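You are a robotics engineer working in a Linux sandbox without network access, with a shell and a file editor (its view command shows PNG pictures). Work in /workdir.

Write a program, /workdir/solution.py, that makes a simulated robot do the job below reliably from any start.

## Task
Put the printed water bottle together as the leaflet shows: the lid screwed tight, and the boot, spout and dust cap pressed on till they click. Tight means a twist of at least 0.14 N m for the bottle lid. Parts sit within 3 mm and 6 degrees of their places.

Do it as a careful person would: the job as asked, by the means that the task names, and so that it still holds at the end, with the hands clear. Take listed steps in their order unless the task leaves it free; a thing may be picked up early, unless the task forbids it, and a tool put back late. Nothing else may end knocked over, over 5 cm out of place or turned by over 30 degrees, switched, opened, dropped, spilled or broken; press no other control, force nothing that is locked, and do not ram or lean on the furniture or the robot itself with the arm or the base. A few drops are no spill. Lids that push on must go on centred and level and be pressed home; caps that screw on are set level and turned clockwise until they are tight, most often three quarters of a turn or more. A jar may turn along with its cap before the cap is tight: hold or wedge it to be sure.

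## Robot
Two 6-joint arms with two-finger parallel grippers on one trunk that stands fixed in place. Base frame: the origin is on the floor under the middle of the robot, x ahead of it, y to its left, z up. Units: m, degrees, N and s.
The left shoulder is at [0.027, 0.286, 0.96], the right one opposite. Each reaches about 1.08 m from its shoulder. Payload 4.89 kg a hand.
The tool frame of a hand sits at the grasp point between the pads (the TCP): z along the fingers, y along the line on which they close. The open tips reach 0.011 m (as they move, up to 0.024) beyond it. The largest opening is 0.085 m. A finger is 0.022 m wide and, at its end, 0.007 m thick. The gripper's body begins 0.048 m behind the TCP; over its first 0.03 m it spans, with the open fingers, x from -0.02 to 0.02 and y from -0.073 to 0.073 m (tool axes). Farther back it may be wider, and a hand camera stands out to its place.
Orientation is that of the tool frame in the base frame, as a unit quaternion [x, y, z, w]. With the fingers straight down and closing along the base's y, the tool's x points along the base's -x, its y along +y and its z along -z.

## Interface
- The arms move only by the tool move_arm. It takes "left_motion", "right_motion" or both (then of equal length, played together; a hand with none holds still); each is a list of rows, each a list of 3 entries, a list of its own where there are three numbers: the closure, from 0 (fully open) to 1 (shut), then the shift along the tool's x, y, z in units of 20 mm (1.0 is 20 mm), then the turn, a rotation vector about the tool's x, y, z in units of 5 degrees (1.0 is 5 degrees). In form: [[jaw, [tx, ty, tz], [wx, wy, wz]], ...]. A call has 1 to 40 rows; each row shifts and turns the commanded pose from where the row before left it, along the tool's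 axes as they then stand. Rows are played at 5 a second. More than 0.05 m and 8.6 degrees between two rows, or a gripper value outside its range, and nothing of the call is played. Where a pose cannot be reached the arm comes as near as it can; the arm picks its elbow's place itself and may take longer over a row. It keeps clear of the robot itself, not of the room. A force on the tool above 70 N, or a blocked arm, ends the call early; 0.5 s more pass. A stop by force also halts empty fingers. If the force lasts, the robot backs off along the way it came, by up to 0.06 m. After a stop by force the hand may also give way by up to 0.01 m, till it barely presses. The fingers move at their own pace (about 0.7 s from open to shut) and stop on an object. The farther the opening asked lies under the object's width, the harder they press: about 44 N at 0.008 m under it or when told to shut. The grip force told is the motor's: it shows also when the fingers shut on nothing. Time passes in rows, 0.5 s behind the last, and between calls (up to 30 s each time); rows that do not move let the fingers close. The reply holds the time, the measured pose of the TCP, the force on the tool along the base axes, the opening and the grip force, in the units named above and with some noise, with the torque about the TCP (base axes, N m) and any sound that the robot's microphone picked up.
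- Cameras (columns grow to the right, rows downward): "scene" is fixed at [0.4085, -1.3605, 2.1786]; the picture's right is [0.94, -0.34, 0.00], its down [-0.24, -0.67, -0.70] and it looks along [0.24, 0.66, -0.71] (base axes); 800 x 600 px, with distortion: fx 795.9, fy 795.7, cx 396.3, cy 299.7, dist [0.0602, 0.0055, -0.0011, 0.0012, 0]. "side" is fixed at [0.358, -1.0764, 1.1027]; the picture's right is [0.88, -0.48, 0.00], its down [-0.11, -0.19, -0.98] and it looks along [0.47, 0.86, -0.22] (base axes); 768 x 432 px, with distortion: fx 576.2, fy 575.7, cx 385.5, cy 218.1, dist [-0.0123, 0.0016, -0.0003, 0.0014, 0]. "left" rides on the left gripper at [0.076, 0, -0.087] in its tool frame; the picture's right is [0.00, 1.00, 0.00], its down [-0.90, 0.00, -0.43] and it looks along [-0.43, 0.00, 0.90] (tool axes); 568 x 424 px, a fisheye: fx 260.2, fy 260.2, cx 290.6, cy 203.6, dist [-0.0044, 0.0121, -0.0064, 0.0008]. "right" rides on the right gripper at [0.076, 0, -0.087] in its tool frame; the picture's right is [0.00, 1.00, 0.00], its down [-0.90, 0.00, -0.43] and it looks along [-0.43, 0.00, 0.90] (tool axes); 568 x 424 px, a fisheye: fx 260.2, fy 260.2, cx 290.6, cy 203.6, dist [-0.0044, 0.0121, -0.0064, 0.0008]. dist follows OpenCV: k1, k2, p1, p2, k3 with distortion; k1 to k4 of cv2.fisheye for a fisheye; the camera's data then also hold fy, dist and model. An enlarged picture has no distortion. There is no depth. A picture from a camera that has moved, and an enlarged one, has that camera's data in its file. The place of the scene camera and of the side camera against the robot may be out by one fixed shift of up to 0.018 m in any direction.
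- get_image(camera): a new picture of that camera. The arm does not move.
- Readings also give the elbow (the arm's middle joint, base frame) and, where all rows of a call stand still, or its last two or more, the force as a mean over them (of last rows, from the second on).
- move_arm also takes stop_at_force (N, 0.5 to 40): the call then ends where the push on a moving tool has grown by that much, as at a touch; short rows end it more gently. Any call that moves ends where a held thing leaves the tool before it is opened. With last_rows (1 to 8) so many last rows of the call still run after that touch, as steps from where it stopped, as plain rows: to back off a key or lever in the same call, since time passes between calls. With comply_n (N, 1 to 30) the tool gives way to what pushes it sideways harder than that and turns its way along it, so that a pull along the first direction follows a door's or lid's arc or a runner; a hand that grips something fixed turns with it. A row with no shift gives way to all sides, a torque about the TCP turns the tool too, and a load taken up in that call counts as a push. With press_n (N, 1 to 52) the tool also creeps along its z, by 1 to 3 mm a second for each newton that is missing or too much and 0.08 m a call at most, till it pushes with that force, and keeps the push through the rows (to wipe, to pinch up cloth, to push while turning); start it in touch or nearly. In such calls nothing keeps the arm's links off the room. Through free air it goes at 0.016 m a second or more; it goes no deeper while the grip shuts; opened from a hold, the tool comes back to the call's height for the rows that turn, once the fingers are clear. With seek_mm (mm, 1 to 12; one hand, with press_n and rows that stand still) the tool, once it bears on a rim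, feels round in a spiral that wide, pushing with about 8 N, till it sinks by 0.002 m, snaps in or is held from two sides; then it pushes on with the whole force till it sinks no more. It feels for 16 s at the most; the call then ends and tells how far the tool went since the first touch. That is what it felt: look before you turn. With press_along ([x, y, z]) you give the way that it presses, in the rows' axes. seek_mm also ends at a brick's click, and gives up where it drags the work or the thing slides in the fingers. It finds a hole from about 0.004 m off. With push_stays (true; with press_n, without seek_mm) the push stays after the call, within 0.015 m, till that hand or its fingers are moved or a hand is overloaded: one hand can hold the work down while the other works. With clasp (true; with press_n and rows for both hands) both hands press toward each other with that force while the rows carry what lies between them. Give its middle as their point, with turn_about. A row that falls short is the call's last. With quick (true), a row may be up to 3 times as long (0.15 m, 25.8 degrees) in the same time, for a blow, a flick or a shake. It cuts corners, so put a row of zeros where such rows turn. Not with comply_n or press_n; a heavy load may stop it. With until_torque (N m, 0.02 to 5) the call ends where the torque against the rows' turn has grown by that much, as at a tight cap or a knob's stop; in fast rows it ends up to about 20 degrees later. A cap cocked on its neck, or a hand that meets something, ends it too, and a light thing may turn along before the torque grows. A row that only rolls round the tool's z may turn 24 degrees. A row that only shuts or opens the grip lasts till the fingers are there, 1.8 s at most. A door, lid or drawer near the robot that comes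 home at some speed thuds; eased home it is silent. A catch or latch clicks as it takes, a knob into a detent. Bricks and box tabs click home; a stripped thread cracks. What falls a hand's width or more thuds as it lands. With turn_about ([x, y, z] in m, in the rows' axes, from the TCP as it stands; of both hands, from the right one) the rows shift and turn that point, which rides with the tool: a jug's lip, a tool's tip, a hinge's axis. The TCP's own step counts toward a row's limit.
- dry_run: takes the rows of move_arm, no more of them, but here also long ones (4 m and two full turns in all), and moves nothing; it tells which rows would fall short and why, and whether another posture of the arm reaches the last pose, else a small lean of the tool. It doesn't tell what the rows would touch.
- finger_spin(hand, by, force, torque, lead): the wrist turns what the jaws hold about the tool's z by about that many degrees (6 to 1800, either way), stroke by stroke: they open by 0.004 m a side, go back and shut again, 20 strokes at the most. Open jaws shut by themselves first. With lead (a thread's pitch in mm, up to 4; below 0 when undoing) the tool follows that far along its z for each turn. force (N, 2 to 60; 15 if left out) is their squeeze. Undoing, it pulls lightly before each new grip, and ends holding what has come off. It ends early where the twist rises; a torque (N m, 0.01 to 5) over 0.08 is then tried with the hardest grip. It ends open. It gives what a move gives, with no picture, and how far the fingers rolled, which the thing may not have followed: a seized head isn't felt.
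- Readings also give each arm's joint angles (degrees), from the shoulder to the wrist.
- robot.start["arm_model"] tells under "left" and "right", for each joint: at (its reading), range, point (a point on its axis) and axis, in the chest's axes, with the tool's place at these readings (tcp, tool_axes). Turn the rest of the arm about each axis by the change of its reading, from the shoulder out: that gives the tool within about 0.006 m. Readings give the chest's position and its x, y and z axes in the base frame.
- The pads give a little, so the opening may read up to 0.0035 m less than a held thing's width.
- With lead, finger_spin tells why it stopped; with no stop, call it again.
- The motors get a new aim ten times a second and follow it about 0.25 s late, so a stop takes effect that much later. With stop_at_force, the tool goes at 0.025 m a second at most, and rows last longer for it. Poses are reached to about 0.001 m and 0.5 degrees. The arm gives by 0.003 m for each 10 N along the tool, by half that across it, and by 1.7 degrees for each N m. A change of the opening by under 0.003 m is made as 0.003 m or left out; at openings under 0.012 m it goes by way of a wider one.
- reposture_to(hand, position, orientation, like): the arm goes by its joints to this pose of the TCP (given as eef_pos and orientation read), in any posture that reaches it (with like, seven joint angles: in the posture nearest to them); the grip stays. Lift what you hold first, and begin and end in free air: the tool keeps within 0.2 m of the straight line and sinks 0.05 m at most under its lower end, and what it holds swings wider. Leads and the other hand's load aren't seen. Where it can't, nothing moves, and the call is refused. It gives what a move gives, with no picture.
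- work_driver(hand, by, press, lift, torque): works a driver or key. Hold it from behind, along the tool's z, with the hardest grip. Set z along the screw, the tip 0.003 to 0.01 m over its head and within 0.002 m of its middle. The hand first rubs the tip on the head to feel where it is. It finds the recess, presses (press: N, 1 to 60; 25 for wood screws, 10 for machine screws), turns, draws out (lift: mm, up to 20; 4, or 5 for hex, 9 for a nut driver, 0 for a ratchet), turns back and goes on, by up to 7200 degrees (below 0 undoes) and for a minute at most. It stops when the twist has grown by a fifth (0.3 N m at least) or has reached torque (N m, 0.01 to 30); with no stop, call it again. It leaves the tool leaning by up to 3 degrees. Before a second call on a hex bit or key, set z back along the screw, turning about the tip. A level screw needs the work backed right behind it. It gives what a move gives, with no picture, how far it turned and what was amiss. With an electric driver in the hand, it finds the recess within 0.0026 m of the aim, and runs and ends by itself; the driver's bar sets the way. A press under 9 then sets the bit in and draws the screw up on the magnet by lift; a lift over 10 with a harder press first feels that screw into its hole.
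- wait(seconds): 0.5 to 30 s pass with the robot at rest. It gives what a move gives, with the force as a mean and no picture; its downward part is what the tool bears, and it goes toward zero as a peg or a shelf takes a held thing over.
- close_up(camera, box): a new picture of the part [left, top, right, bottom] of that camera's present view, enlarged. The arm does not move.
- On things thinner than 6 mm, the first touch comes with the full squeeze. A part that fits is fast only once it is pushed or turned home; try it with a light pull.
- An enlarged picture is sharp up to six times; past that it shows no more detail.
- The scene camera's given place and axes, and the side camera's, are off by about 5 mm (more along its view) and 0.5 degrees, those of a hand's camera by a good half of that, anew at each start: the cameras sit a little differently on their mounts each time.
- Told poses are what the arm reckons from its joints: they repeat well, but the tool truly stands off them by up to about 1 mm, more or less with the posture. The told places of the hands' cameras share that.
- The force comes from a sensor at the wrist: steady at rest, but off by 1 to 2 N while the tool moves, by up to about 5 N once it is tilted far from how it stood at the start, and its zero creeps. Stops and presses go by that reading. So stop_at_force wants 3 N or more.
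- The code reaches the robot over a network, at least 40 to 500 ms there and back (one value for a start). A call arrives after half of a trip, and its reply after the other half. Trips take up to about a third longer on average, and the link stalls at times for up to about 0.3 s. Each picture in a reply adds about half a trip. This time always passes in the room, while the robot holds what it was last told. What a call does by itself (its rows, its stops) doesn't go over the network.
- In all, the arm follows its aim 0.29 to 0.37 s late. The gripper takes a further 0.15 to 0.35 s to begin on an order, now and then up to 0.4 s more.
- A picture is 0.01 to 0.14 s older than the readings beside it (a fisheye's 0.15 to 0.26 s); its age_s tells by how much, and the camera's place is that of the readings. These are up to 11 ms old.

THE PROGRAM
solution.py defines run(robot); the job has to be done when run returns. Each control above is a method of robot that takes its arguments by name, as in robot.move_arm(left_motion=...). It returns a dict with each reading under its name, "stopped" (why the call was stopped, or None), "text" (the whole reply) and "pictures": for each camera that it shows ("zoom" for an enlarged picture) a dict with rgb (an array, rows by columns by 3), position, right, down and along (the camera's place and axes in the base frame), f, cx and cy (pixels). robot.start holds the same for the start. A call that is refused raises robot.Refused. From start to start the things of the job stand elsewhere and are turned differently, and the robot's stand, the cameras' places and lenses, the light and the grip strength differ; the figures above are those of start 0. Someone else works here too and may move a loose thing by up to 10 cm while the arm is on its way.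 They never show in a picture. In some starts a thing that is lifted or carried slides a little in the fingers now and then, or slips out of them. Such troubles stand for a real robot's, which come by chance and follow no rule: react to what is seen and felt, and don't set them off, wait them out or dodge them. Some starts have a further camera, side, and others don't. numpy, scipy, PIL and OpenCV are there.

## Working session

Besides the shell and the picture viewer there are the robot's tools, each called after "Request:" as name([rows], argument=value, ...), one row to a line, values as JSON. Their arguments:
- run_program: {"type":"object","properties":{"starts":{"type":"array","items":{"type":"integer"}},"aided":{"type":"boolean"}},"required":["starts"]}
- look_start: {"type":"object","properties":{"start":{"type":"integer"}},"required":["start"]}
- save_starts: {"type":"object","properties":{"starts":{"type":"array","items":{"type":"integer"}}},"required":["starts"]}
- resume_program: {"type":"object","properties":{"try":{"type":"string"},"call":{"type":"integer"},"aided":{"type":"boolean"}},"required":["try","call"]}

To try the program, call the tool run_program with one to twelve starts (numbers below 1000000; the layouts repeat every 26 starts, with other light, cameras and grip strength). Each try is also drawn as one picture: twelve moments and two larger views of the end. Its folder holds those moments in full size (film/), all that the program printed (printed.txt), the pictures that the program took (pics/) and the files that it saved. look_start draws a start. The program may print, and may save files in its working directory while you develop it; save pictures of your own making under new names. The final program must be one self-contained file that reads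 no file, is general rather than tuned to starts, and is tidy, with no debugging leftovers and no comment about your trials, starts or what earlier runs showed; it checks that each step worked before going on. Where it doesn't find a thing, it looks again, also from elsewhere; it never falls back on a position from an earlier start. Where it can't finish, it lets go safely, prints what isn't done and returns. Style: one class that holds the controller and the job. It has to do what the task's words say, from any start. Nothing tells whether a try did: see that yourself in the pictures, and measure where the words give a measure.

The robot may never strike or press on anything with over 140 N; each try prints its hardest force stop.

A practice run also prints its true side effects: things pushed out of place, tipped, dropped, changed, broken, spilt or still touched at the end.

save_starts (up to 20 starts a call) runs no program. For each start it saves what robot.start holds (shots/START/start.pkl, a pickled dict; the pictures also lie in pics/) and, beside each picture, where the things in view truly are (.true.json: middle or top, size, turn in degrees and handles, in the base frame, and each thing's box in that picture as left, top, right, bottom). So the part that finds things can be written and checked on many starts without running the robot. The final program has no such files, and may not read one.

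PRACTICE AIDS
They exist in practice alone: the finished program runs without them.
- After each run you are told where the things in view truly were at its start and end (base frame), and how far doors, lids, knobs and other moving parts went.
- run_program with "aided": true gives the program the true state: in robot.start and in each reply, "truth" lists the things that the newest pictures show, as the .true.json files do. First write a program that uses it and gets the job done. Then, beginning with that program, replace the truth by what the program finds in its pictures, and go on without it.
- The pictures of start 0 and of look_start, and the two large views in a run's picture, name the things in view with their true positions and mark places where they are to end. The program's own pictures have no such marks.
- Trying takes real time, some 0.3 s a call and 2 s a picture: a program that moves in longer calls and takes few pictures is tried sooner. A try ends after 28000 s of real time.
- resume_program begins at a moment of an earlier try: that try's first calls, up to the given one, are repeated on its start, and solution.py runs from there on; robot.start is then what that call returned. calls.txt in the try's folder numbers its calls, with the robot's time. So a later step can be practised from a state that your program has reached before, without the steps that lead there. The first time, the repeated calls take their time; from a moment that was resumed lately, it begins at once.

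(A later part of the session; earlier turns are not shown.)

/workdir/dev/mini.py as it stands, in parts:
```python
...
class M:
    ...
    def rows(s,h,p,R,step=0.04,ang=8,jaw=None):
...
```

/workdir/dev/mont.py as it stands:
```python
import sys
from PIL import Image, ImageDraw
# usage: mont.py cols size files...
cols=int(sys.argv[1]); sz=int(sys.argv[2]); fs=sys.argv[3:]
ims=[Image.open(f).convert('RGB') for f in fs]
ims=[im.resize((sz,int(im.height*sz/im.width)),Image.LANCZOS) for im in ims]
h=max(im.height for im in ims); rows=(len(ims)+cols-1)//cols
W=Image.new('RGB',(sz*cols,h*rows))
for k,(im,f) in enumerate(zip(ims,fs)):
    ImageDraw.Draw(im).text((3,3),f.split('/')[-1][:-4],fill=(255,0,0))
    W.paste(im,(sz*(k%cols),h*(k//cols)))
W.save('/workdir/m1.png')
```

```bash
cd /workdir; d=$(ls -d runs/* | tail -1); cat $d/log.txt
```

```text
wait [-0.9 -0.5  0.6] [ 0.11 -0.   -0.11] 0.0851 [-0.2, 0.2, 0.3] [-0.02, -0.02, 0.01] 5.9 None
wait [-0.9 -0.5  0.6] [ 0.11 -0.   -0.11] 0.0851 [0.0, 0.2, 0.4] [-0.03, -0.01, 0.01] 7.0 None
wait [-0.9 -0.5  0.6] [ 0.11 -0.   -0.11] 0.0851 [0.0, 0.3, 0.4] [-0.04, 0.01, 0.01] 8.1 None
zero [-0.6  0.6  0.4] [ 0.    0.   -0.11] 0.0851 [-0.3, 0.3, 0.3] [-0.04, -0.05, 0.0] 9.8 None
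zero [-0.5  0.5  0.4] [ 0.11 -0.   -0.11] 0.0851 [-0.4, 0.2, 0.3] [-0.04, -0.05, 0.0] 10.8 None
zero [-0.5  0.5  0.4] [ 0.11 -0.   -0.11] 0.0851 [-0.3, 0.2, 0.4] [-0.03, -0.04, -0.01] 11.7 None
zero [-0.5  0.5  0.4] [ 0.11 -0.   -0.11] 0.0851 [-0.4, 0.1, 0.2] [-0.01, -0.05, -0.01] 12.6 None
y+.3 [-0.5  0.5  0.4] [ 0.11 -0.   -0.11] 0.0851 [-0.5, 0.1, 0.4] [-0.03, -0.07, -0.01] 13.9 None
y+.3 [-0.5  0.5  0.4] [ 0.11 -0.   -0.11] 0.0851 [-0.3, 0.2, 0.4] [-0.04, -0.05, -0.02] 15.2 None
y+.3 [-1.   1.7  0.4] [ 0.11 -0.   -0.11] 0.0851 [-0.2, 0.1, 0.2] [-0.01, -0.03, -0.01] 16.5 None
y+.3 [-1.1  1.7  0.4] [ 0.11 -0.   -0.11] 0.0851 [-0.1, 0.2, 0.3] [-0.02, -0.01, -0.01] 17.8 None
y+.3 [-1.1  1.7  0.4] [ 0.11 -0.   -0.11] 0.0851 [-0.4, 0.2, 0.4] [-0.01, -0.06, -0.02] 19.1 None
wait [-1.   1.7  0.4] [ 0.11 -0.   -0.11] 0.0851 [0.1, 0.1, 0.2] [-0.02, 0.01, -0.01] 20.2 None
z+-10 [-1.2  1.7 -9.6] [ 0.11 -0.   -0.11] 0.0851 [0.1, 0.1, 0.5] [-0.03, 0.01, 0.01] 21.5 None
wait [-1.2  1.6 -9.5] [ 0.11 -0.   -0.11] 0.0851 [0.3, 0.1, 0.6] [-0.02, 0.02, 0.0] 22.6 None
z+-10 [-1.   1.8  0.7] [ 0.11 -0.   -0.11] 0.0851 [-0.2, 0.2, -0.1] [-0.02, -0.02, 0.01] 23.9 None
wait [-1.   1.8  0.6] [ 0.11 -0.   -0.11] 0.0851 [-0.1, 0.3, 0.0] [-0.05, -0.01, -0.01] 25.0 None
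z+-10 [-1.   1.7 -9.5] [ 0.11 -0.   -0.11] 0.0851 [-0.2, 0.1, 0.4] [0.0, -0.02, 0.01] 26.3 None
wait [-1.   1.7 -9.4] [ 0.11 -0.   -0.11] 0.0851 [-0.2, 0.1, 0.4] [-0.01, -0.04, 0.01] 27.4 None
z+-10 [-0.9  1.8  0.7] [ 0.11 -0.   -0.11] 0.0851 [-0.2, 0.1, 0.1] [-0.02, -0.03, -0.03] 28.7 None
wait [-0.9  1.8  0.6] [ 0.11 -0.   -0.11] 0.0851 [-0.1, 0.3, 0.0] [-0.04, -0.01, -0.03] 29.8 None
jaw0.2 [-0.9  1.8  0.6] [ 0.11 -0.   -0.11] 0.0684 [-0.4, 0.2, 0.3] [-0.04, -0.04, -0.04] 31.1 None
jaw0.4 [-0.9  1.8  0.6] [ 0.11 -0.   -0.11] 0.0511 [-0.3, 0.4, 0.1] [-0.06, -0.04, -0.03] 32.5 None
jaw0.6 [-0.9  1.8  0.6] [ 0.11 -0.   -0.11] 0.0344 [-0.2, 0.2, 0.1] [-0.04, -0.02, -0.02] 33.8 None
jaw0.8 [-0.9  1.8  0.6] [ 0.11 -0.   -0.11] 0.0173 [-0.5, 0.2, 0.2] [-0.03, -0.07, -0.03] 35.5 None
jaw0.9 [-0.9  1.8  0.6] [ 0.11 -0.   -0.11] 0.0084 [-0.1, 0.2, 0.2] [-0.04, 0.0, -0.03] 36.8 None
jaw1.0 [-0.9  1.8  0.6] [ 0.11 -0.   -0.11] 0.0 [-0.2, 0.1, 0.1] [-0.02, -0.02, -0.03] 38.1 None
touch [ -0.4   1.8 -85.3] [ 0.    0.   -0.11] 0.0 [-0.1, 0.1, 0.9] [-0.01, 0.02, 0.01] 42.8 stopped in row 5 (right hand): the force on the tool changed by as much as was asked; the commanded pose now lies on the row's line, as far along as the tool got
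clock: 42.8
left_eef_pos: [0.5358, 0.1656, 1.0181]
left_orientation: [0.0, 1.0, 0.0, 0.0]
left_conta
wait [ -0.4   1.8 -85.3] [ 0.11 -0.   -0.11] 0.0 [0.0, 0.1, 0.7] [-0.01, 0.0, 0.01] 44.0 None
zero [ -0.4   1.8 -85.3] [ 0.11 -0.   -0.11] 0.0 [0.0, 0.1, 0.7] [-0.01, -0.01, 0.01] 45.0 None
press [ -0.4   1.8 -85.4] [-0.   -0.11 -0.11] 0.0 [-8.8, -3.5, 30.2] [-0.09, 0.24, 0.02] 47.3 None
['stopped', 'text', 'clock', 'left_eef_pos', 'left_orientation', 'left_contact_force', 'left_mean force', 'left_ft_torque', 'left_width', 'left_grip_force', 'left_joint angles', 'left_elbow', 'right_eef_pos', 'right_orientation', 'right_contact_force', 'right_mean force', 'right_ft_torque', 'right_width', 'right_grip_force', 'right_joint angles', 'right_elbow', "right joints allow a turn about the tool's z of", 'chest position', 'chest axes', 'pictures']
wait [ -0.4   1.8 -85.4] [-0.   -0.11 -0.11] 0.0 [-8.9, -3.5, 30.2] [-0.09, 0.23, 0.0] 48.4 None
up2 [ -0.4   1.8 -85.3] [-0.   -0.11 -0.11] 0.0 [-7.4, -2.8, 24.4] [-0.08, 0.17, 0.01] 49.3 None
up20 [ -0.7   1.8 -77.6] [ 0.    0.   -0.11] 0.0 [-0.3, -0.1, 0.0] [0.02, -0.04, -0.03] 50.2 None
jaw0.5 [ -0.7   1.8 -77.4] [ 0.11 -0.   -0.11] 0.0424 [-0.2, -0.1, 0.0] [0.03, -0.03, -0.02] 51.7 None
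touch [ -0.4   1.9 -87.1] [ 0.11 -0.   -0.11] 0.0424 [-0.5, -0.1, 1.1] [0.04, -0.01, -0.01] 53.2 stopped in row 1 (right hand): the force on the tool changed by as much as was asked; the commanded pose now lies on the row's line, as far along as the tool got
wait [ -0.4   1.9 -87.1] [ 0.11 -0.   -0.11] 0.0424 [-0.3, 0.1, 0.3] [0.0, -0.06, 0.0] 54.3 None
up20 [ -0.7   1.9 -67.8] [ 0.11 -0.   -0.11] 0.0424 [0.1, 0.2, -0.4] [-0.02, 0.0, -0.03] 55.2 None
jaw0.0 [ -0.8   1.9 -67.2] [ 0.11 -0.   -0.11] 0.0851 [0.1, 0.0, -0.2] [0.01, 0.0, -0.03] 57.6 None
touch [ -0.7   2.  -98.4] [ 0.    0.   -0.11] 0.0851 [-0.1, 0.6, 1.3] [-0.07, -0.01, 0.01] 59.9 stopped in row 3 (right hand): the force on the tool changed by as much as was asked; the commanded pose now lies on the row's line, as far along as the tool got
wait [ -0.7   2.  -98.4] [ 0.    0.   -0.11] 0.0851 [-0.2, 0.4, 0.5] [-0.06, -0.01, 0.0] 61.0 None
up20 [ -0.8   1.8 -78.8] [ 0.11 -0.   -0.11] 0.0851 [0.3, 0.2, 0.3] [-0.01, 0.04, -0.02] 61.9 None
```

```bash
cd /workdir; cat > dev/core.py <<'E'
from types import SimpleNamespace as Rec

import cv2
import numpy as np
from scipy.spatial.transform import Rotation

MM = 0.001
UP = np.array([0.0, 0.0, 1.0])


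def unit(v):
    v = np.asarray(v, float)
    return v / np.maximum(np.linalg.norm(v, axis=-1, keepdims=True), 1e-12)


def turn(vector):
    """Rotation matrix of a rotation vector in radians."""
    return cv2.Rodrigues(np.asarray(vector, float))[0]


def turn_vector(matrix):
    return Rotation.from_matrix(matrix).as_rotvec()


def heading(degrees):
    return np.array([np.cos(np.radians(degrees)), np.sin(np.radians(degrees)), 0.0])


def frame(z, x=None):
    """Axes with the given z, and x as near to the given one as can be."""
    z = unit(z)
    if x is None:
        x = np.eye(3)[np.argmin(np.abs(z))]
    x = unit(x - z * (x @ z))
    return np.column_stack([x, np.cross(z, x), z])


def angle(a, b):
    return np.degrees(np.arccos(np.clip(unit(a) @ unit(b), -1, 1)))


def angle_about(axis, a, b):
    """The turn about the axis, in radians, that takes a to b."""
    return np.arctan2(axis @ np.cross(a, b), a @ b - (axis @ a) * (axis @ b))


def project(view, points):
    q = (points - view.eye) @ view.axes
    return q[..., :2] / np.maximum(q[..., 2:], 1e-3) * view.f + view.centre


def rays(view, pixels):
    q = (np.asarray(pixels, float) - view.centre) / view.f
    return unit(np.concatenate([q, np.ones(q.shape[:-1] + (1,))], -1) @ view.axes.T)


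def cast(profile, eye, dirs):
    """Distance along each ray to a body of revolution, all in the body's own frame."""
    (r0, z0), (r1, z1) = profile[:-1].T, profile[1:].T
    z1 = np.where(np.abs(z1 - z0) < 1e-6, z0 + 1e-6, z1)
    slope = (r1 - r0) / (z1 - z0)
    dz = dirs[:, 2:]
    ra, rb = r0 + slope * (eye[2] - z0), slope * dz
    a = (dirs[:, :2] ** 2).sum(1, keepdims=True) - rb ** 2
    b = dirs[:, :2] @ eye[:2, None] - ra * rb
    c = eye[:2] @ eye[:2] - ra ** 2
    with np.errstate(invalid="ignore", divide="ignore"):
        root = np.sqrt(b * b - a * c)
        t = np.stack([(-b - root) / a, (-b + root) / a])
        share = (eye[2] + t * dz - z0) / (z1 - z0)
        return np.where((t > 0) & (share >= 0) & (share <= 1), t, np.inf).min((0, 2))
E
cat > dev/arm.py <<'E'
from core import *
class Arm:
    def __init__(self, robot):
        self.robot = robot
        self.state = robot.start
        self.jaw = {h: 1 - self.state[h + "_width"] / 0.085 for h in ("left", "right")}
        self.jaw = {h: float(np.clip(j, 0, 1)) for h, j in self.jaw.items()}
        self.arms = {h: self.read_arm(robot.start["arm_model"][h]) for h in ("left", "right")}
        self.fix = {h: np.zeros(6) for h in ("left", "right")}

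    def read_arm(self, model):
        chest, axes = np.array(self.state["chest position"]), np.array(self.state["chest axes"])
        used = [i for i, a in enumerate(model["axis"]) if np.any(a)]
        arm = Rec(used=used, at=np.radians(model["at"])[used], range=np.radians(model["range"])[used],
                  point=chest + np.array(model["point"])[used] @ axes,
                  axis=unit(np.array(model["axis"])[used] @ axes),
                  tcp=chest + np.array(model["tcp"]) @ axes,
                  tool=frame(np.array(model["tool_axes"][2]) @ axes, np.array(model["tool_axes"][0]) @ axes))
        arm.wrist = arm.point[4] + arm.axis[4] * ((arm.tcp - arm.point[4]) @ arm.axis[4])
        return arm

    def forward(self, hand, joints):
        """The tool's pose, and the places of the joints, at these joint angles."""
        arm = self.arms[hand]
        axes, shift, places = np.eye(3), np.zeros(3), []
        for point, axis, change in zip(arm.point, arm.axis, joints - arm.at):
            places.append(axes @ point + shift)
            axes = axes @ turn(axis * change)
            shift = places[-1] - axes @ point
        return axes @ arm.tcp + shift, axes @ arm.tool, np.array(places)

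    def inverse(self, hand, place, axes):
        """Joint angles for a pose, with the elbow up and the wrist as at the start; None if out of reach."""
        arm = self.arms[hand]
        point, axis = arm.point, arm.axis
        whole = axes @ arm.tool.T
        wrist = place + whole @ (arm.wrist - arm.tcp)
        out, was = (wrist - point[0]) * [1, 1, 0], (arm.wrist - point[0]) * [1, 1, 0]
        aside = was @ axis[1]
        if np.linalg.norm(out) < 2 * abs(aside):
            return None
        radial = unit(was - aside * axis[1])
        q0 = angle_about(axis[0], radial * np.sqrt(out @ out - aside ** 2) + aside * axis[1], out)
        back = turn(-axis[0] * q0)
        wrist, whole = point[0] + back @ (wrist - point[0]), back @ whole
        last = whole @ axis[5]
        second = unit(np.cross(axis[1], last)) * np.sign(np.cross(axis[1], axis[5]) @ axis[4])
        pitch = angle_about(axis[1], axis[4], second)
        flat = np.eye(3) - np.outer(axis[1], axis[1])
        goal = flat @ (wrist - turn(axis[1] * pitch) @ (arm.wrist - point[3]) - point[1])
        upper, fore = flat @ (point[2] - point[1]), flat @ (point[3] - point[2])
        bend = (goal @ goal - upper @ upper - fore @ fore) / (2 * np.linalg.norm(upper) * np.linalg.norm(fore))
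        if abs(bend) > 1:
            return None
        q2 = np.arccos(bend) - angle_about(axis[1], upper, fore)
        q1 = angle_about(axis[1], upper + turn(axis[1] * q2) @ fore, goal)
        whole = turn(-axis[1] * pitch) @ whole
        q4 = angle_about(axis[4], axis[5], whole @ axis[5])
        q5 = angle_about(axis[5], axis[4], turn(-axis[4] * q4) @ whole @ axis[4])
        joints = arm.at + [q0, q1, q2 * (axis[2] @ axis[1]), (pitch - q1 - q2) * (axis[3] @ axis[1]), q4, q5]
        middle = arm.range.mean(1)
        joints = (joints - middle + np.pi) % (2 * np.pi) - np.pi + middle
        margin = np.radians([3, 3, 10, 3, 3, 3])
        return joints if np.all((joints > arm.range[:, 0] + margin) & (joints < arm.range[:, 1] - margin)) else None

    def pose(self, hand):
        return np.array(self.state[hand + "_eef_pos"]), Rotation.from_quat(self.state[hand + "_orientation"]).as_matrix()

    def joints(self, hand):
        return np.radians(self.state[hand + "_joint angles"])[self.arms[hand].used]

    def play(self, hand, poses, rest=0, **options):
        """Lead the tool through the poses, one row each."""
        rows, (place, axes) = [], self.pose(hand)
        for to, to_axes in poses:
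            rows.append([self.jaw[hand], (axes.T @ (to - place) / 0.02).tolist(),
                         (np.degrees(turn_vector(axes.T @ to_axes)) / 5).tolist()])
            place, axes = to, to_axes
        rows += [[self.jaw[hand], [0, 0, 0], [0, 0, 0]]] * rest
        for i in range(0, len(rows), 40):
            self.state = self.robot.move_arm(**{hand + "_motion": rows[i:i + 40]}, **options)
            if self.state["stopped"]:
                break
        return self.state["stopped"]

    def line(self, hand, place, axes=None, step=0.04, rest=0, **options):
        start, start_axes = self.pose(hand)
        swing = np.zeros(3) if axes is None else turn_vector(start_axes.T @ axes)
        count = int(max(np.linalg.norm(place - start) / step, np.degrees(np.linalg.norm(swing)) / 8)) + 1
        shares = np.arange(1, count + 1) / count
        return self.play(hand, [(start + (place - start) * s, start_axes @ turn(swing * s)) for s in shares], rest, **options)

    def swing(self, hand, place, axes, rest=0):
        start, goal = self.joints(hand), self.inverse(hand, place, axes)
        assert goal is not None, (hand, place, axes)
        count = 1
        while True:
            path = [self.forward(hand, start + (goal - start) * s)[:2] for s in np.linspace(0, 1, count + 1)]
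            path[0], path[-1] = self.pose(hand), (place, axes)
            worst = max(max(np.linalg.norm(b[0] - a[0]) / 0.045, np.degrees(np.linalg.norm(turn_vector(a[1].T @ b[1]))) / 8.2) for a, b in zip(path, path[1:]))
            if worst <= 1:
                break
            count = max(count + 1, int(count * worst))
        return self.play(hand, path[1:], rest)

    def grip(self, hand, width):
        self.jaw[hand] = float(np.clip(1 - width / 0.085, 0, 1))
        self.play(hand, [], rest=1)
        return self.state[hand + "_width"]

    def snap(self, hand, target, radius):
        """An enlarged picture round a place."""
        place, axes = self.pose(hand)
        mount = np.column_stack([[0, 1, 0], [-0.9026, 0, -0.4304], [-0.4304, 0, 0.9026]])
        lens = self.lens = getattr(self, 'lens', None) or self.robot.start["pictures"].get("left") or dict(f=260.2,cx=290.6,cy=203.6)
        q = (target - place - axes @ [0.076, 0, -0.087]) @ axes @ mount
        spot = np.array([lens["cx"], lens["cy"]]) + lens["f"] * unit(q[:2]) * np.arctan2(np.hypot(*q[:2]), q[2])
        half = max(47, lens["f"] * np.arcsin(min(0.8, radius / np.linalg.norm(q))))
        box = np.concatenate([np.maximum(spot - half, 0), np.minimum(spot + half, [568, 424])])
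        shot = self.robot.close_up(camera=hand, box=[int(round(b)) for b in box])["pictures"]["zoom"]
        return dict(shot=shot, hand=hand, pose=(place, axes), width=self.state[hand + "_width"])
E
cat > dev/t_ik.py <<'E'
import pickle,sys; sys.path.insert(0,'/workdir/dev')
from arm import *
import time
for s in (0,5):
  r=Rec(start=pickle.load(open(f'/workdir/shots/{s}/start.pkl','rb'))); a=Arm(r)
  rng=np.random.default_rng(0)
  for h in ('left','right'):
    e=[];t=time.time()
    for i in range(200):
        q=np.radians([rng.uniform(-40,40),rng.uniform(0,60),rng.uniform(20,120),rng.uniform(40,230),rng.uniform(20,160),rng.uniform(-170,170)])
        p,R,_=a.forward(h,q); q2=a.inverse(h,p,R)
        e.append(np.degrees(np.abs(q2-q)).max() if q2 is not None else np.nan)
    print(h,np.nanmax(e),np.nanmedian(e),np.isnan(e).sum(),(time.time()-t)/200)
r=Rec(start=pickle.load(open(f'/workdir/shots/0/start.pkl','rb'))); a=Arm(r)
print(np.degrees(a.inverse('right',np.array([0.8492,-0.0996,0.9996]),Rotation.from_quat([0.001,0.924,0,0.383]).as_matrix())),[16.3,39.0,79.8,162.6,101.4,11.7])
E
python3 dev/t_ik.py
```

```text
left 0.03643091568489264 0.005101458506668368 1 0.0004067516326904297
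right 0.044182217113460605 0.0055173426759689975 6 0.0003728926181793213
left 0.0544833891107556 0.009111707586315918 1 0.00038658857345581055
right 0.11602005627817467 0.01687278471413186 6 0.0003805255889892578
[ 16.33910801  39.0294831   79.75672352 162.6210548  101.51184059
  11.8015108 ] [16.3, 39.0, 79.8, 162.6, 101.4, 11.7]
```

```bash
cd /workdir; cat > solution.py <<'E'
import sys,os,time,pickle
sys.path.insert(0,'/workdir/dev')
from arm import *
def reach(w): return 0.0112+np.sqrt(0.057**2-(w/2-0.006)**2)-0.04378
def down(yaw): return frame(-UP,heading(yaw))
def run(robot):
    a=Arm(robot); out=[]; L=open('log.txt','w')
    def T(n): return {t['name']:t for t in a.robot.get_image(camera='scene')['truth']}[n]
    def snap(tag,h,P,rad):
        a.state=robot.wait(seconds=0.5); v=a.snap(h,P,rad); v['tag']=tag; v['other']={k:a.pose(k) for k in ('left','right')}; out.append(v)
    def pick(n,w,tip,yaw=180):
        c=np.array(T(n)['centre']); a.swing('right',np.array([c[0],c[1],0.93]),down(yaw)); a.grip('right',min(0.085,w+0.02))
        c=np.array(T(n)['centre']); a.line('right',np.array([c[0],c[1],0.93]),down(yaw))
        p=np.array([c[0],c[1],tip+reach(w)]); a.line('right',p,down(yaw),rest=1); a.line('right',p,down(yaw))
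        print(n,a.grip('right',max(0,w-0.008)),a.state['right_grip_force'],file=L)
        a.line('right',np.array([c[0],c[1],0.96])); return p
    def put(p,w,yaw=180):
        a.swing('right',np.array([p[0],p[1],0.96]),down(yaw)); a.line('right',p+[0,0,0.01]); a.line('right',p-[0,0,0.004],stop_at_force=4)
        a.grip('right',min(0.085,w+0.02)); a.line('right',np.array([p[0],p[1],0.96]))
    def show(n,off,rad,tilts=(45,75,25)):
        for t in tilts:
            z=np.array([0,np.sin(np.radians(t)),-np.cos(np.radians(t))]); R=frame(z,-UP)
            P=np.array([0.68,0.0,0.95]); a.swing('right',P-z*off,R)
            snap(n+'_self',"right",P,rad+0.005)
            eye=P+0.19*unit([0,1,1.0]); Rl=down(90)
            a.swing('left',eye-Rl@[0.076,0,-0.087],Rl); snap(n,'left',P,rad)
        a.line('left',a.pose('left')[0]+[0,0.1,0.03])
    def calib(h,P):
        for yaw,tilt,ahead,z in [(180,0,0.03,0.82),(180,20,0,0.83),(180,-20,0,0.83),(90,0,0.0,0.82),(30,0,0,0.85),(270,0,0.02,0.82),(330,0,-0.02,0.82)]:
            R=down(yaw)@turn([0,np.radians(tilt),0]); a.swing(h,P+R@[ahead,0,-(z-P[2])],R); snap('calib',h,P,0.04)
        a.swing(h,np.array([0.62,0.25 if h=='left' else -0.25,1.0]),down(180))
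    B=np.array(T('bottle boot')['centre']); ten=abs(B[1]+0.104)<0.003
    a.swing('left',np.array([0.62,0.25,1.02]),down(180))
    p=pick('bottle boot',0.063,0.743)
    if ten: show('boot',0.01,0.04,(45,75))
    put(np.array([0.70,0,p[2]]),0.063); P=np.array([0.70,0,0.75])
    calib('right',P); calib('left',P)
    for n,w,tip,off,rad,yaw in ([('bottle lid',0.055,0.751,0.01,0.035,180),('drinking spout',0.026,0.748,0.018,0.022,180),('drinking straw',0.008,0.873,0.04,0.03,180)] if ten else [('dust cap',0.049,0.765,0.018,0.036,180)]):
        p=pick(n,w,tip,yaw); show(n,off,rad)
        if 'straw' in n: 
            a.swing('right',np.array([p[0],p[1],1.02]),down(yaw))
        else: put(p,w,yaw)
    pickle.dump(out,open('views.pkl','wb'))
E
sed -i "s/        a.line('right',np.array(\[c\[0\],c\[1\],0.96\])); return p/        a.line('right',np.array([c[0],c[1],0.96])); return p/" solution.py
```

```text
(no output)
```

Request:
run_program(starts=[10,12], aided=true)

```text
start 10: the program crashed; ended at 2 s after 3 calls; force stops 0; side effects: none; picture: runs/009_start10/film.png
truly, at the start (base frame, m): bottle boot middle [0.901, -0.104, 0.75], turned 31.0 degrees; carry loop middle [0.84, 0.106, 0.76], turned -90.0 degrees; sealing ring middle [0.841, 0.296, 0.758], turned -90.0 degrees; drinking straw middle [0.864, -0.375, 0.815], turned -93.0 degrees; printed bottle middle [0.791, 0.214, 0.774], turned -90.0 degrees; bottle lid middle [0.864, -0.277, 0.761], turned -140.0 degrees; drinking spout middle [0.93, -0.452, 0.755], turned -69.0 degrees; dust cap middle [0.832, -0.53, 0.768], turned 58.0 degrees; small yellow t-shirt middle [0.747, 0.508, 0.775], its own corners (two of the hem, then the upper outer ends) [[0.669, 0.501, 0.745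], [0.741, 0.511, 0.745], [0.798, 0.407, 0.745], [0.693, 0.583, 0.745]], the middle of its top edge [0.832, 0.483, 0.749], 21% lying open; bottle parts board middle [0.84, 0.194, 0.748], turned -90.0 degrees; shirt tote middle [0.852, 0.495, 0.77], turned -90.0 degrees
truly, at the end (base frame, m): bottle boot middle [0.901, -0.104, 0.75], turned 31.0 degrees; carry loop middle [0.84, 0.106, 0.76], turned -90.0 degrees; sealing ring middle [0.841, 0.296, 0.758], turned -90.0 degrees; drinking straw middle [0.864, -0.375, 0.815], turned -93.0 degrees; printed bottle middle [0.791, 0.214, 0.774], turned -90.0 degrees; bottle lid middle [0.864, -0.277, 0.761], turned -140.0 degrees; drinking spout middle [0.93, -0.452, 0.755], turned -69.0 degrees; dust cap middle [0.832, -0.53, 0.768], turned 58.0 degrees; bottle parts board middle [0.84, 0.194, 0.748], turned -90.0 degrees; small yellow t-shirt middle [0.747, 0.508, 0.775], its own corners (two of the hem, then the upper outer ends) [[0.669, 0.501, 0.745], [0.741, 0.511, 0.745], [0.798, 0.407, 0.745], [0.693, 0.583, 0.745]], the middle of its top edge [0.832, 0.483, 0.749], 21% lying open; shirt tote middle [0.852, 0.495, 0.77], turned -90.0 degrees
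Traceback (most recent call last):
  File "solution.py", line 34, in run
    p=pick('bottle boot',0.063,0.743)
  File "solution.py", line 12, in pick
    c=np.array(T(n)['centre']); a.swing('right',np.array([c[0],c[1],0.93]),down(yaw)); a.grip('right',min(0.085,w+0.02))
                                ~~~~~~~^^^^^^^^^^^^^^^^^^^^^^^^^^^^^^^^^^^^^^^^^^^^^^
  File "/workdir/dev/arm.py", line 95, in swing
    assert goal is not None, (hand, place, axes)
           ^^^^^^^^^^^^^^^^
AssertionError: ('right', array([ 0.901, -0.104,  0.93 ]), array([[-1.0000000e+00,  1.2246468e-16, -0.0000000e+00],
       [ 1.2246468e-16,  1.0000000e+00, -0.0000000e+00],
       [ 0.0000000e+00, -0.0000000e+00, -1.0000000e+00]]))

start 12: the program crashed; ended at 2 s after 3 calls; force stops 0; side effects: none; picture: runs/009_start12/film.png
truly, at the start (base frame, m): bottle boot middle [0.908, -0.046, 0.75], turned 8.0 degrees; carry loop middle [0.881, 0.18, 0.76], turned -91.0 degrees; sealing ring middle [0.885, 0.37, 0.758], turned -91.0 degrees; drinking straw middle [0.878, -0.311, 0.815], turned -91.0 degrees; printed bottle middle [0.911, 0.266, 0.776], turned 3.0 degrees; bottle lid middle [0.907, -0.221, 0.761], turned 30.0 degrees; drinking spout middle [0.93, -0.348, 0.76], turned -9.0 degrees; dust cap middle [0.867, -0.404, 0.769], turned -165.0 degrees; bottle parts board middle [0.882, 0.268, 0.748], turned -91.0 degrees; lid parts board middle [0.878, -0.335, 0.764], turned -91.0 degrees; small yellow t-shirt middle [0.747, 0.558, 0.775], its own corners (two of the hem, then the upper outer ends) [[0.669, 0.551, 0.745], [0.741, 0.561, 0.745], [0.798, 0.457, 0.745], [0.693, 0.633, 0.745]], the middle of its top edge [0.832, 0.533, 0.749], 21% lying open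; shirt tote middle [0.852, 0.545, 0.77], turned -90.0 degrees
truly, at the end (base frame, m): bottle boot middle [0.908, -0.046, 0.75], turned 8.0 degrees; carry loop middle [0.881, 0.18, 0.76], turned -91.0 degrees; sealing ring middle [0.885, 0.37, 0.758], turned -91.0 degrees; drinking straw middle [0.878, -0.311, 0.815], turned -91.0 degrees; printed bottle middle [0.911, 0.266, 0.776], turned 3.0 degrees; bottle lid middle [0.907, -0.221, 0.761], turned 30.0 degrees; drinking spout middle [0.93, -0.348, 0.76], turned -9.0 degrees; dust cap middle [0.867, -0.404, 0.769], turned -165.0 degrees; lid parts board middle [0.878, -0.335, 0.764], turned -91.0 degrees; bottle parts board middle [0.882, 0.268, 0.748], turned -91.0 degrees; small yellow t-shirt middle [0.747, 0.558, 0.775], its own corners (two of the hem, then the upper outer ends) [[0.669, 0.551, 0.745], [0.741, 0.561, 0.745], [0.798, 0.457, 0.745], [0.693, 0.633, 0.745]], the middle of its top edge [0.832, 0.533, 0.749], 21% lying open
Traceback (most recent call last):
  File "solution.py", line 34, in run
    p=pick('bottle boot',0.063,0.743)
  File "solution.py", line 12, in pick
    c=np.array(T(n)['centre']); a.swing('right',np.array([c[0],c[1],0.93]),down(yaw)); a.grip('right',min(0.085,w+0.02))
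                                ~~~~~~~^^^^^^^^^^^^^^^^^^^^^^^^^^^^^^^^^^^^^^^^^^^^^^
  File "/workdir/dev/arm.py", line 95, in swing
    assert goal is not None, (hand, place, axes)
           ^^^^^^^^^^^^^^^^
AssertionError: ('right', array([ 0.908, -0.046,  0.93 ]), array([[-1.0000000e+00,  1.2246468e-16, -0.0000000e+00],
       [ 1.2246468e-16,  1.0000000e+00, -0.0000000e+00],
       [ 0.0000000e+00, -0.0000000e+00, -1.0000000e+00]]))
```

```bash
cd /workdir; python3 - <<'E'
s=open('solution.py').read()
s=s.replace("def down(yaw): return frame(-UP,heading(yaw))","def down(yaw,t=0): return frame(-UP,heading(yaw))@turn([0,-np.radians(t),0])")
s=s.replace("def pick(n,w,tip,yaw=180):","def pick(n,w,tip,yaw=180,t=0):")
s=s.replace("c=np.array(T(n)['centre']); a.swing('right',np.array([c[0],c[1],0.93]),down(yaw)); a.grip","c=np.array(T(n)['centre']); a.swing('right',np.array([c[0],c[1],0.92]),down(yaw,max(t,8))); a.grip")
s=s.replace("c=np.array(T(n)['centre']); a.line('right',np.array([c[0],c[1],0.93]),down(yaw))","c=np.array(T(n)['centre']); a.line('right',np.array([c[0],c[1],max(0.84,tip+0.05)]),down(yaw,t))")
s=s.replace("p=np.array([c[0],c[1],tip+reach(w)]); a.line('right',p,down(yaw),rest=1); a.line('right',p,down(yaw))","p=np.array([c[0],c[1],tip])-down(yaw,t)[:,2]*reach(w); a.line('right',p,down(yaw,t),rest=1); a.line('right',p,down(yaw,t))")
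s=s.replace("a.line('right',np.array([c[0],c[1],0.96])); return p","a.line('right',p+[0,0,0.05]); a.swing('right',np.array([c[0]-0.05*(tip<0.8),c[1],0.97]),down(yaw,t)); return p")
s=s.replace("def put(p,w,yaw=180):","def put(p,w,yaw=180,t=0):")
s=s.replace("a.swing('right',np.array([p[0],p[1],0.96]),down(yaw)); a.line('right',p+[0,0,0.01]);","a.swing('right',np.array([p[0]-0.03,p[1],0.96]),down(yaw,t)); a.line('right',p+[0,0,0.05]); a.line('right',p+[0,0,0.01]);")
s=s.replace("a.line('right',np.array([p[0],p[1],0.96]))\n    def show","a.line('right',p+[0,0,0.05]); a.line('right',np.array([p[0]-0.05,p[1],0.96]))\n    def show")
s=s.replace("p=pick('bottle boot',0.063,0.743)","p=pick('bottle boot',0.063,0.746,200,12)")
s=s.replace("put(np.array([0.70,0,p[2]]),0.063)","put(np.array([0.696,0,p[2]]),0.063,200,12)")
open('solution.py','w').write(s)
E
```

```text
(no output)
```

Request:
run_program(starts=[10], aided=true)

```text
start 10: the program crashed; ended at 58 s after 44 calls; force stops 0; side effects: none; picture: runs/010_start10/film.png
truly, at the start (base frame, m): bottle boot middle [0.901, -0.104, 0.75], turned 31.0 degrees; carry loop middle [0.84, 0.106, 0.76], turned -90.0 degrees; sealing ring middle [0.841, 0.296, 0.758], turned -90.0 degrees; drinking straw middle [0.864, -0.375, 0.815], turned -93.0 degrees; printed bottle middle [0.791, 0.214, 0.774], turned -90.0 degrees; bottle lid middle [0.864, -0.277, 0.761], turned -140.0 degrees; drinking spout middle [0.93, -0.452, 0.755], turned -69.0 degrees; dust cap middle [0.832, -0.53, 0.768], turned 58.0 degrees; small yellow t-shirt middle [0.747, 0.508, 0.775], its own corners (two of the hem, then the upper outer ends) [[0.669, 0.501, 0.745], [0.741, 0.511, 0.745], [0.798, 0.407, 0.745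], [0.693, 0.583, 0.745]], the middle of its top edge [0.832, 0.483, 0.749], 21% lying open; bottle parts board middle [0.84, 0.194, 0.748], turned -90.0 degrees; shirt tote middle [0.852, 0.495, 0.77], turned -90.0 degrees
truly, at the end (base frame, m): bottle boot middle [0.699, 0.0, 0.75], turned 30.0 degrees; carry loop middle [0.84, 0.106, 0.76], turned -90.0 degrees; sealing ring middle [0.841, 0.296, 0.758], turned -90.0 degrees; drinking straw middle [0.864, -0.375, 0.815], turned -93.0 degrees; printed bottle middle [0.791, 0.214, 0.774], turned -90.0 degrees; bottle lid middle [0.864, -0.277, 0.761], turned -140.0 degrees; drinking spout middle [0.93, -0.452, 0.755], turned -69.0 degrees; dust cap middle [0.832, -0.53, 0.768], turned 58.0 degrees; bottle parts board middle [0.84, 0.194, 0.748], turned -90.0 degrees; lid parts board middle [0.863, -0.399, 0.764], turned -93.0 degrees; small yellow t-shirt middle [0.747, 0.508, 0.775], its own corners (two of the hem, then the upper outer ends) [[0.669, 0.501, 0.745], [0.741, 0.511, 0.745], [0.798, 0.407, 0.745], [0.693, 0.583, 0.745]], the middle of its top edge [0.832, 0.483, 0.749], 21% lying open
Traceback (most recent call last):
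  File "solution.py", line 37, in run
    calib('right',P); calib('left',P)
    ~~~~~^^^^^^^^^^^
  File "solution.py", line 30, in calib
    R=down(yaw)@turn([0,np.radians(tilt),0]); a.swing(h,P+R@[ahead,0,-(z-P[2])],R); snap('calib',h,P,0.04)
                                              ~~~~~~~^^^^^^^^^^^^^^^^^^^^^^^^^^^^^
  File "/workdir/dev/arm.py", line 95, in swing
    assert goal is not None, (hand, place, axes)
           ^^^^^^^^^^^^^^^^
AssertionError: ('right', array([0.7 , 0.  , 0.85]), array([[ 0.8660254,  0.5      ,  0.       ],
       [ 0.5      , -0.8660254,  0.       ],
       [ 0.       ,  0.       , -1.       ]]))
```

```bash
cd /workdir; sed -i 's/(30,0,0,0.85)/(0,0,0,0.85)/; s/(330,0,-0.02,0.82)/(310,0,-0.02,0.82)/' solution.py
```

```text
(no output)
```

Request:
run_program(starts=[10], aided=true)

```text
start 10: the program ran to its end; ended at 239 s after 178 calls; force stops 0; side effects: wb straw is still touched; picture: runs/011_start10/film.png
truly, at the start (base frame, m): bottle boot middle [0.901, -0.104, 0.75], turned 31.0 degrees; carry loop middle [0.84, 0.106, 0.76], turned -90.0 degrees; sealing ring middle [0.841, 0.296, 0.758], turned -90.0 degrees; drinking straw middle [0.864, -0.375, 0.815], turned -93.0 degrees; printed bottle middle [0.791, 0.214, 0.774], turned -90.0 degrees; bottle lid middle [0.864, -0.277, 0.761], turned -140.0 degrees; drinking spout middle [0.93, -0.452, 0.755], turned -69.0 degrees; dust cap middle [0.832, -0.53, 0.768], turned 58.0 degrees; small yellow t-shirt middle [0.747, 0.508, 0.775], its own corners (two of the hem, then the upper outer ends) [[0.669, 0.501, 0.745], [0.741, 0.511, 0.745], [0.798, 0.407, 0.745], [0.693, 0.583, 0.745]], the middle of its top edge [0.832, 0.483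, 0.749], 21% lying open; bottle parts board middle [0.84, 0.194, 0.748], turned -90.0 degrees; shirt tote middle [0.852, 0.495, 0.77], turned -90.0 degrees
truly, at the end (base frame, m): bottle boot middle [0.7, 0.0, 0.75], turned 31.0 degrees; carry loop middle [0.84, 0.106, 0.76], turned -90.0 degrees; sealing ring middle [0.841, 0.296, 0.758], turned -90.0 degrees; drinking straw middle [0.866, -0.376, 0.94], turned -93.0 degrees; printed bottle middle [0.791, 0.214, 0.774], turned -90.0 degrees; bottle lid middle [0.864, -0.278, 0.761], turned -139.0 degrees; drinking spout middle [0.93, -0.454, 0.755], turned -71.0 degrees; dust cap middle [0.832, -0.53, 0.768], turned 58.0 degrees; lid parts board middle [0.863, -0.399, 0.764], turned -93.0 degrees; bottle parts board middle [0.84, 0.194, 0.748], turned -90.0 degrees; small yellow t-shirt middle [0.747, 0.508, 0.775], its own corners (two of the hem, then the upper outer ends) [[0.669, 0.501, 0.745], [0.741, 0.511, 0.745], [0.798, 0.407, 0.745], [0.693, 0.583, 0.745]], the middle of its top edge [0.832, 0.483, 0.749], 21% lying open
```

```bash
cd /workdir; cat runs/011_start10/log.txt; python3 - <<'E'
import pickle,sys; sys.path.insert(0,'dev')
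from PIL import Image
V=pickle.load(open('runs/011_start10/views.pkl','rb'))
fs=[]
import os; os.makedirs('tmp',exist_ok=True)
for i,v in enumerate(V):
    if v['tag']!='calib':
        f=f"tmp/{i}_{v['tag'].split()[-1]}.png"; Image.fromarray(v['shot']['rgb']).save(f); fs.append((v['tag'].endswith('self'),i,f))
os.system('python3 dev/mont.py 6 320 '+' '.join(f for s,i,f in sorted(fs)))
E
```

```text
bottle boot 0.0556 3.4
bottle lid 0.0556 50.1
drinking spout 0.0264 50.0
drinking straw 0.0072 50.9
```

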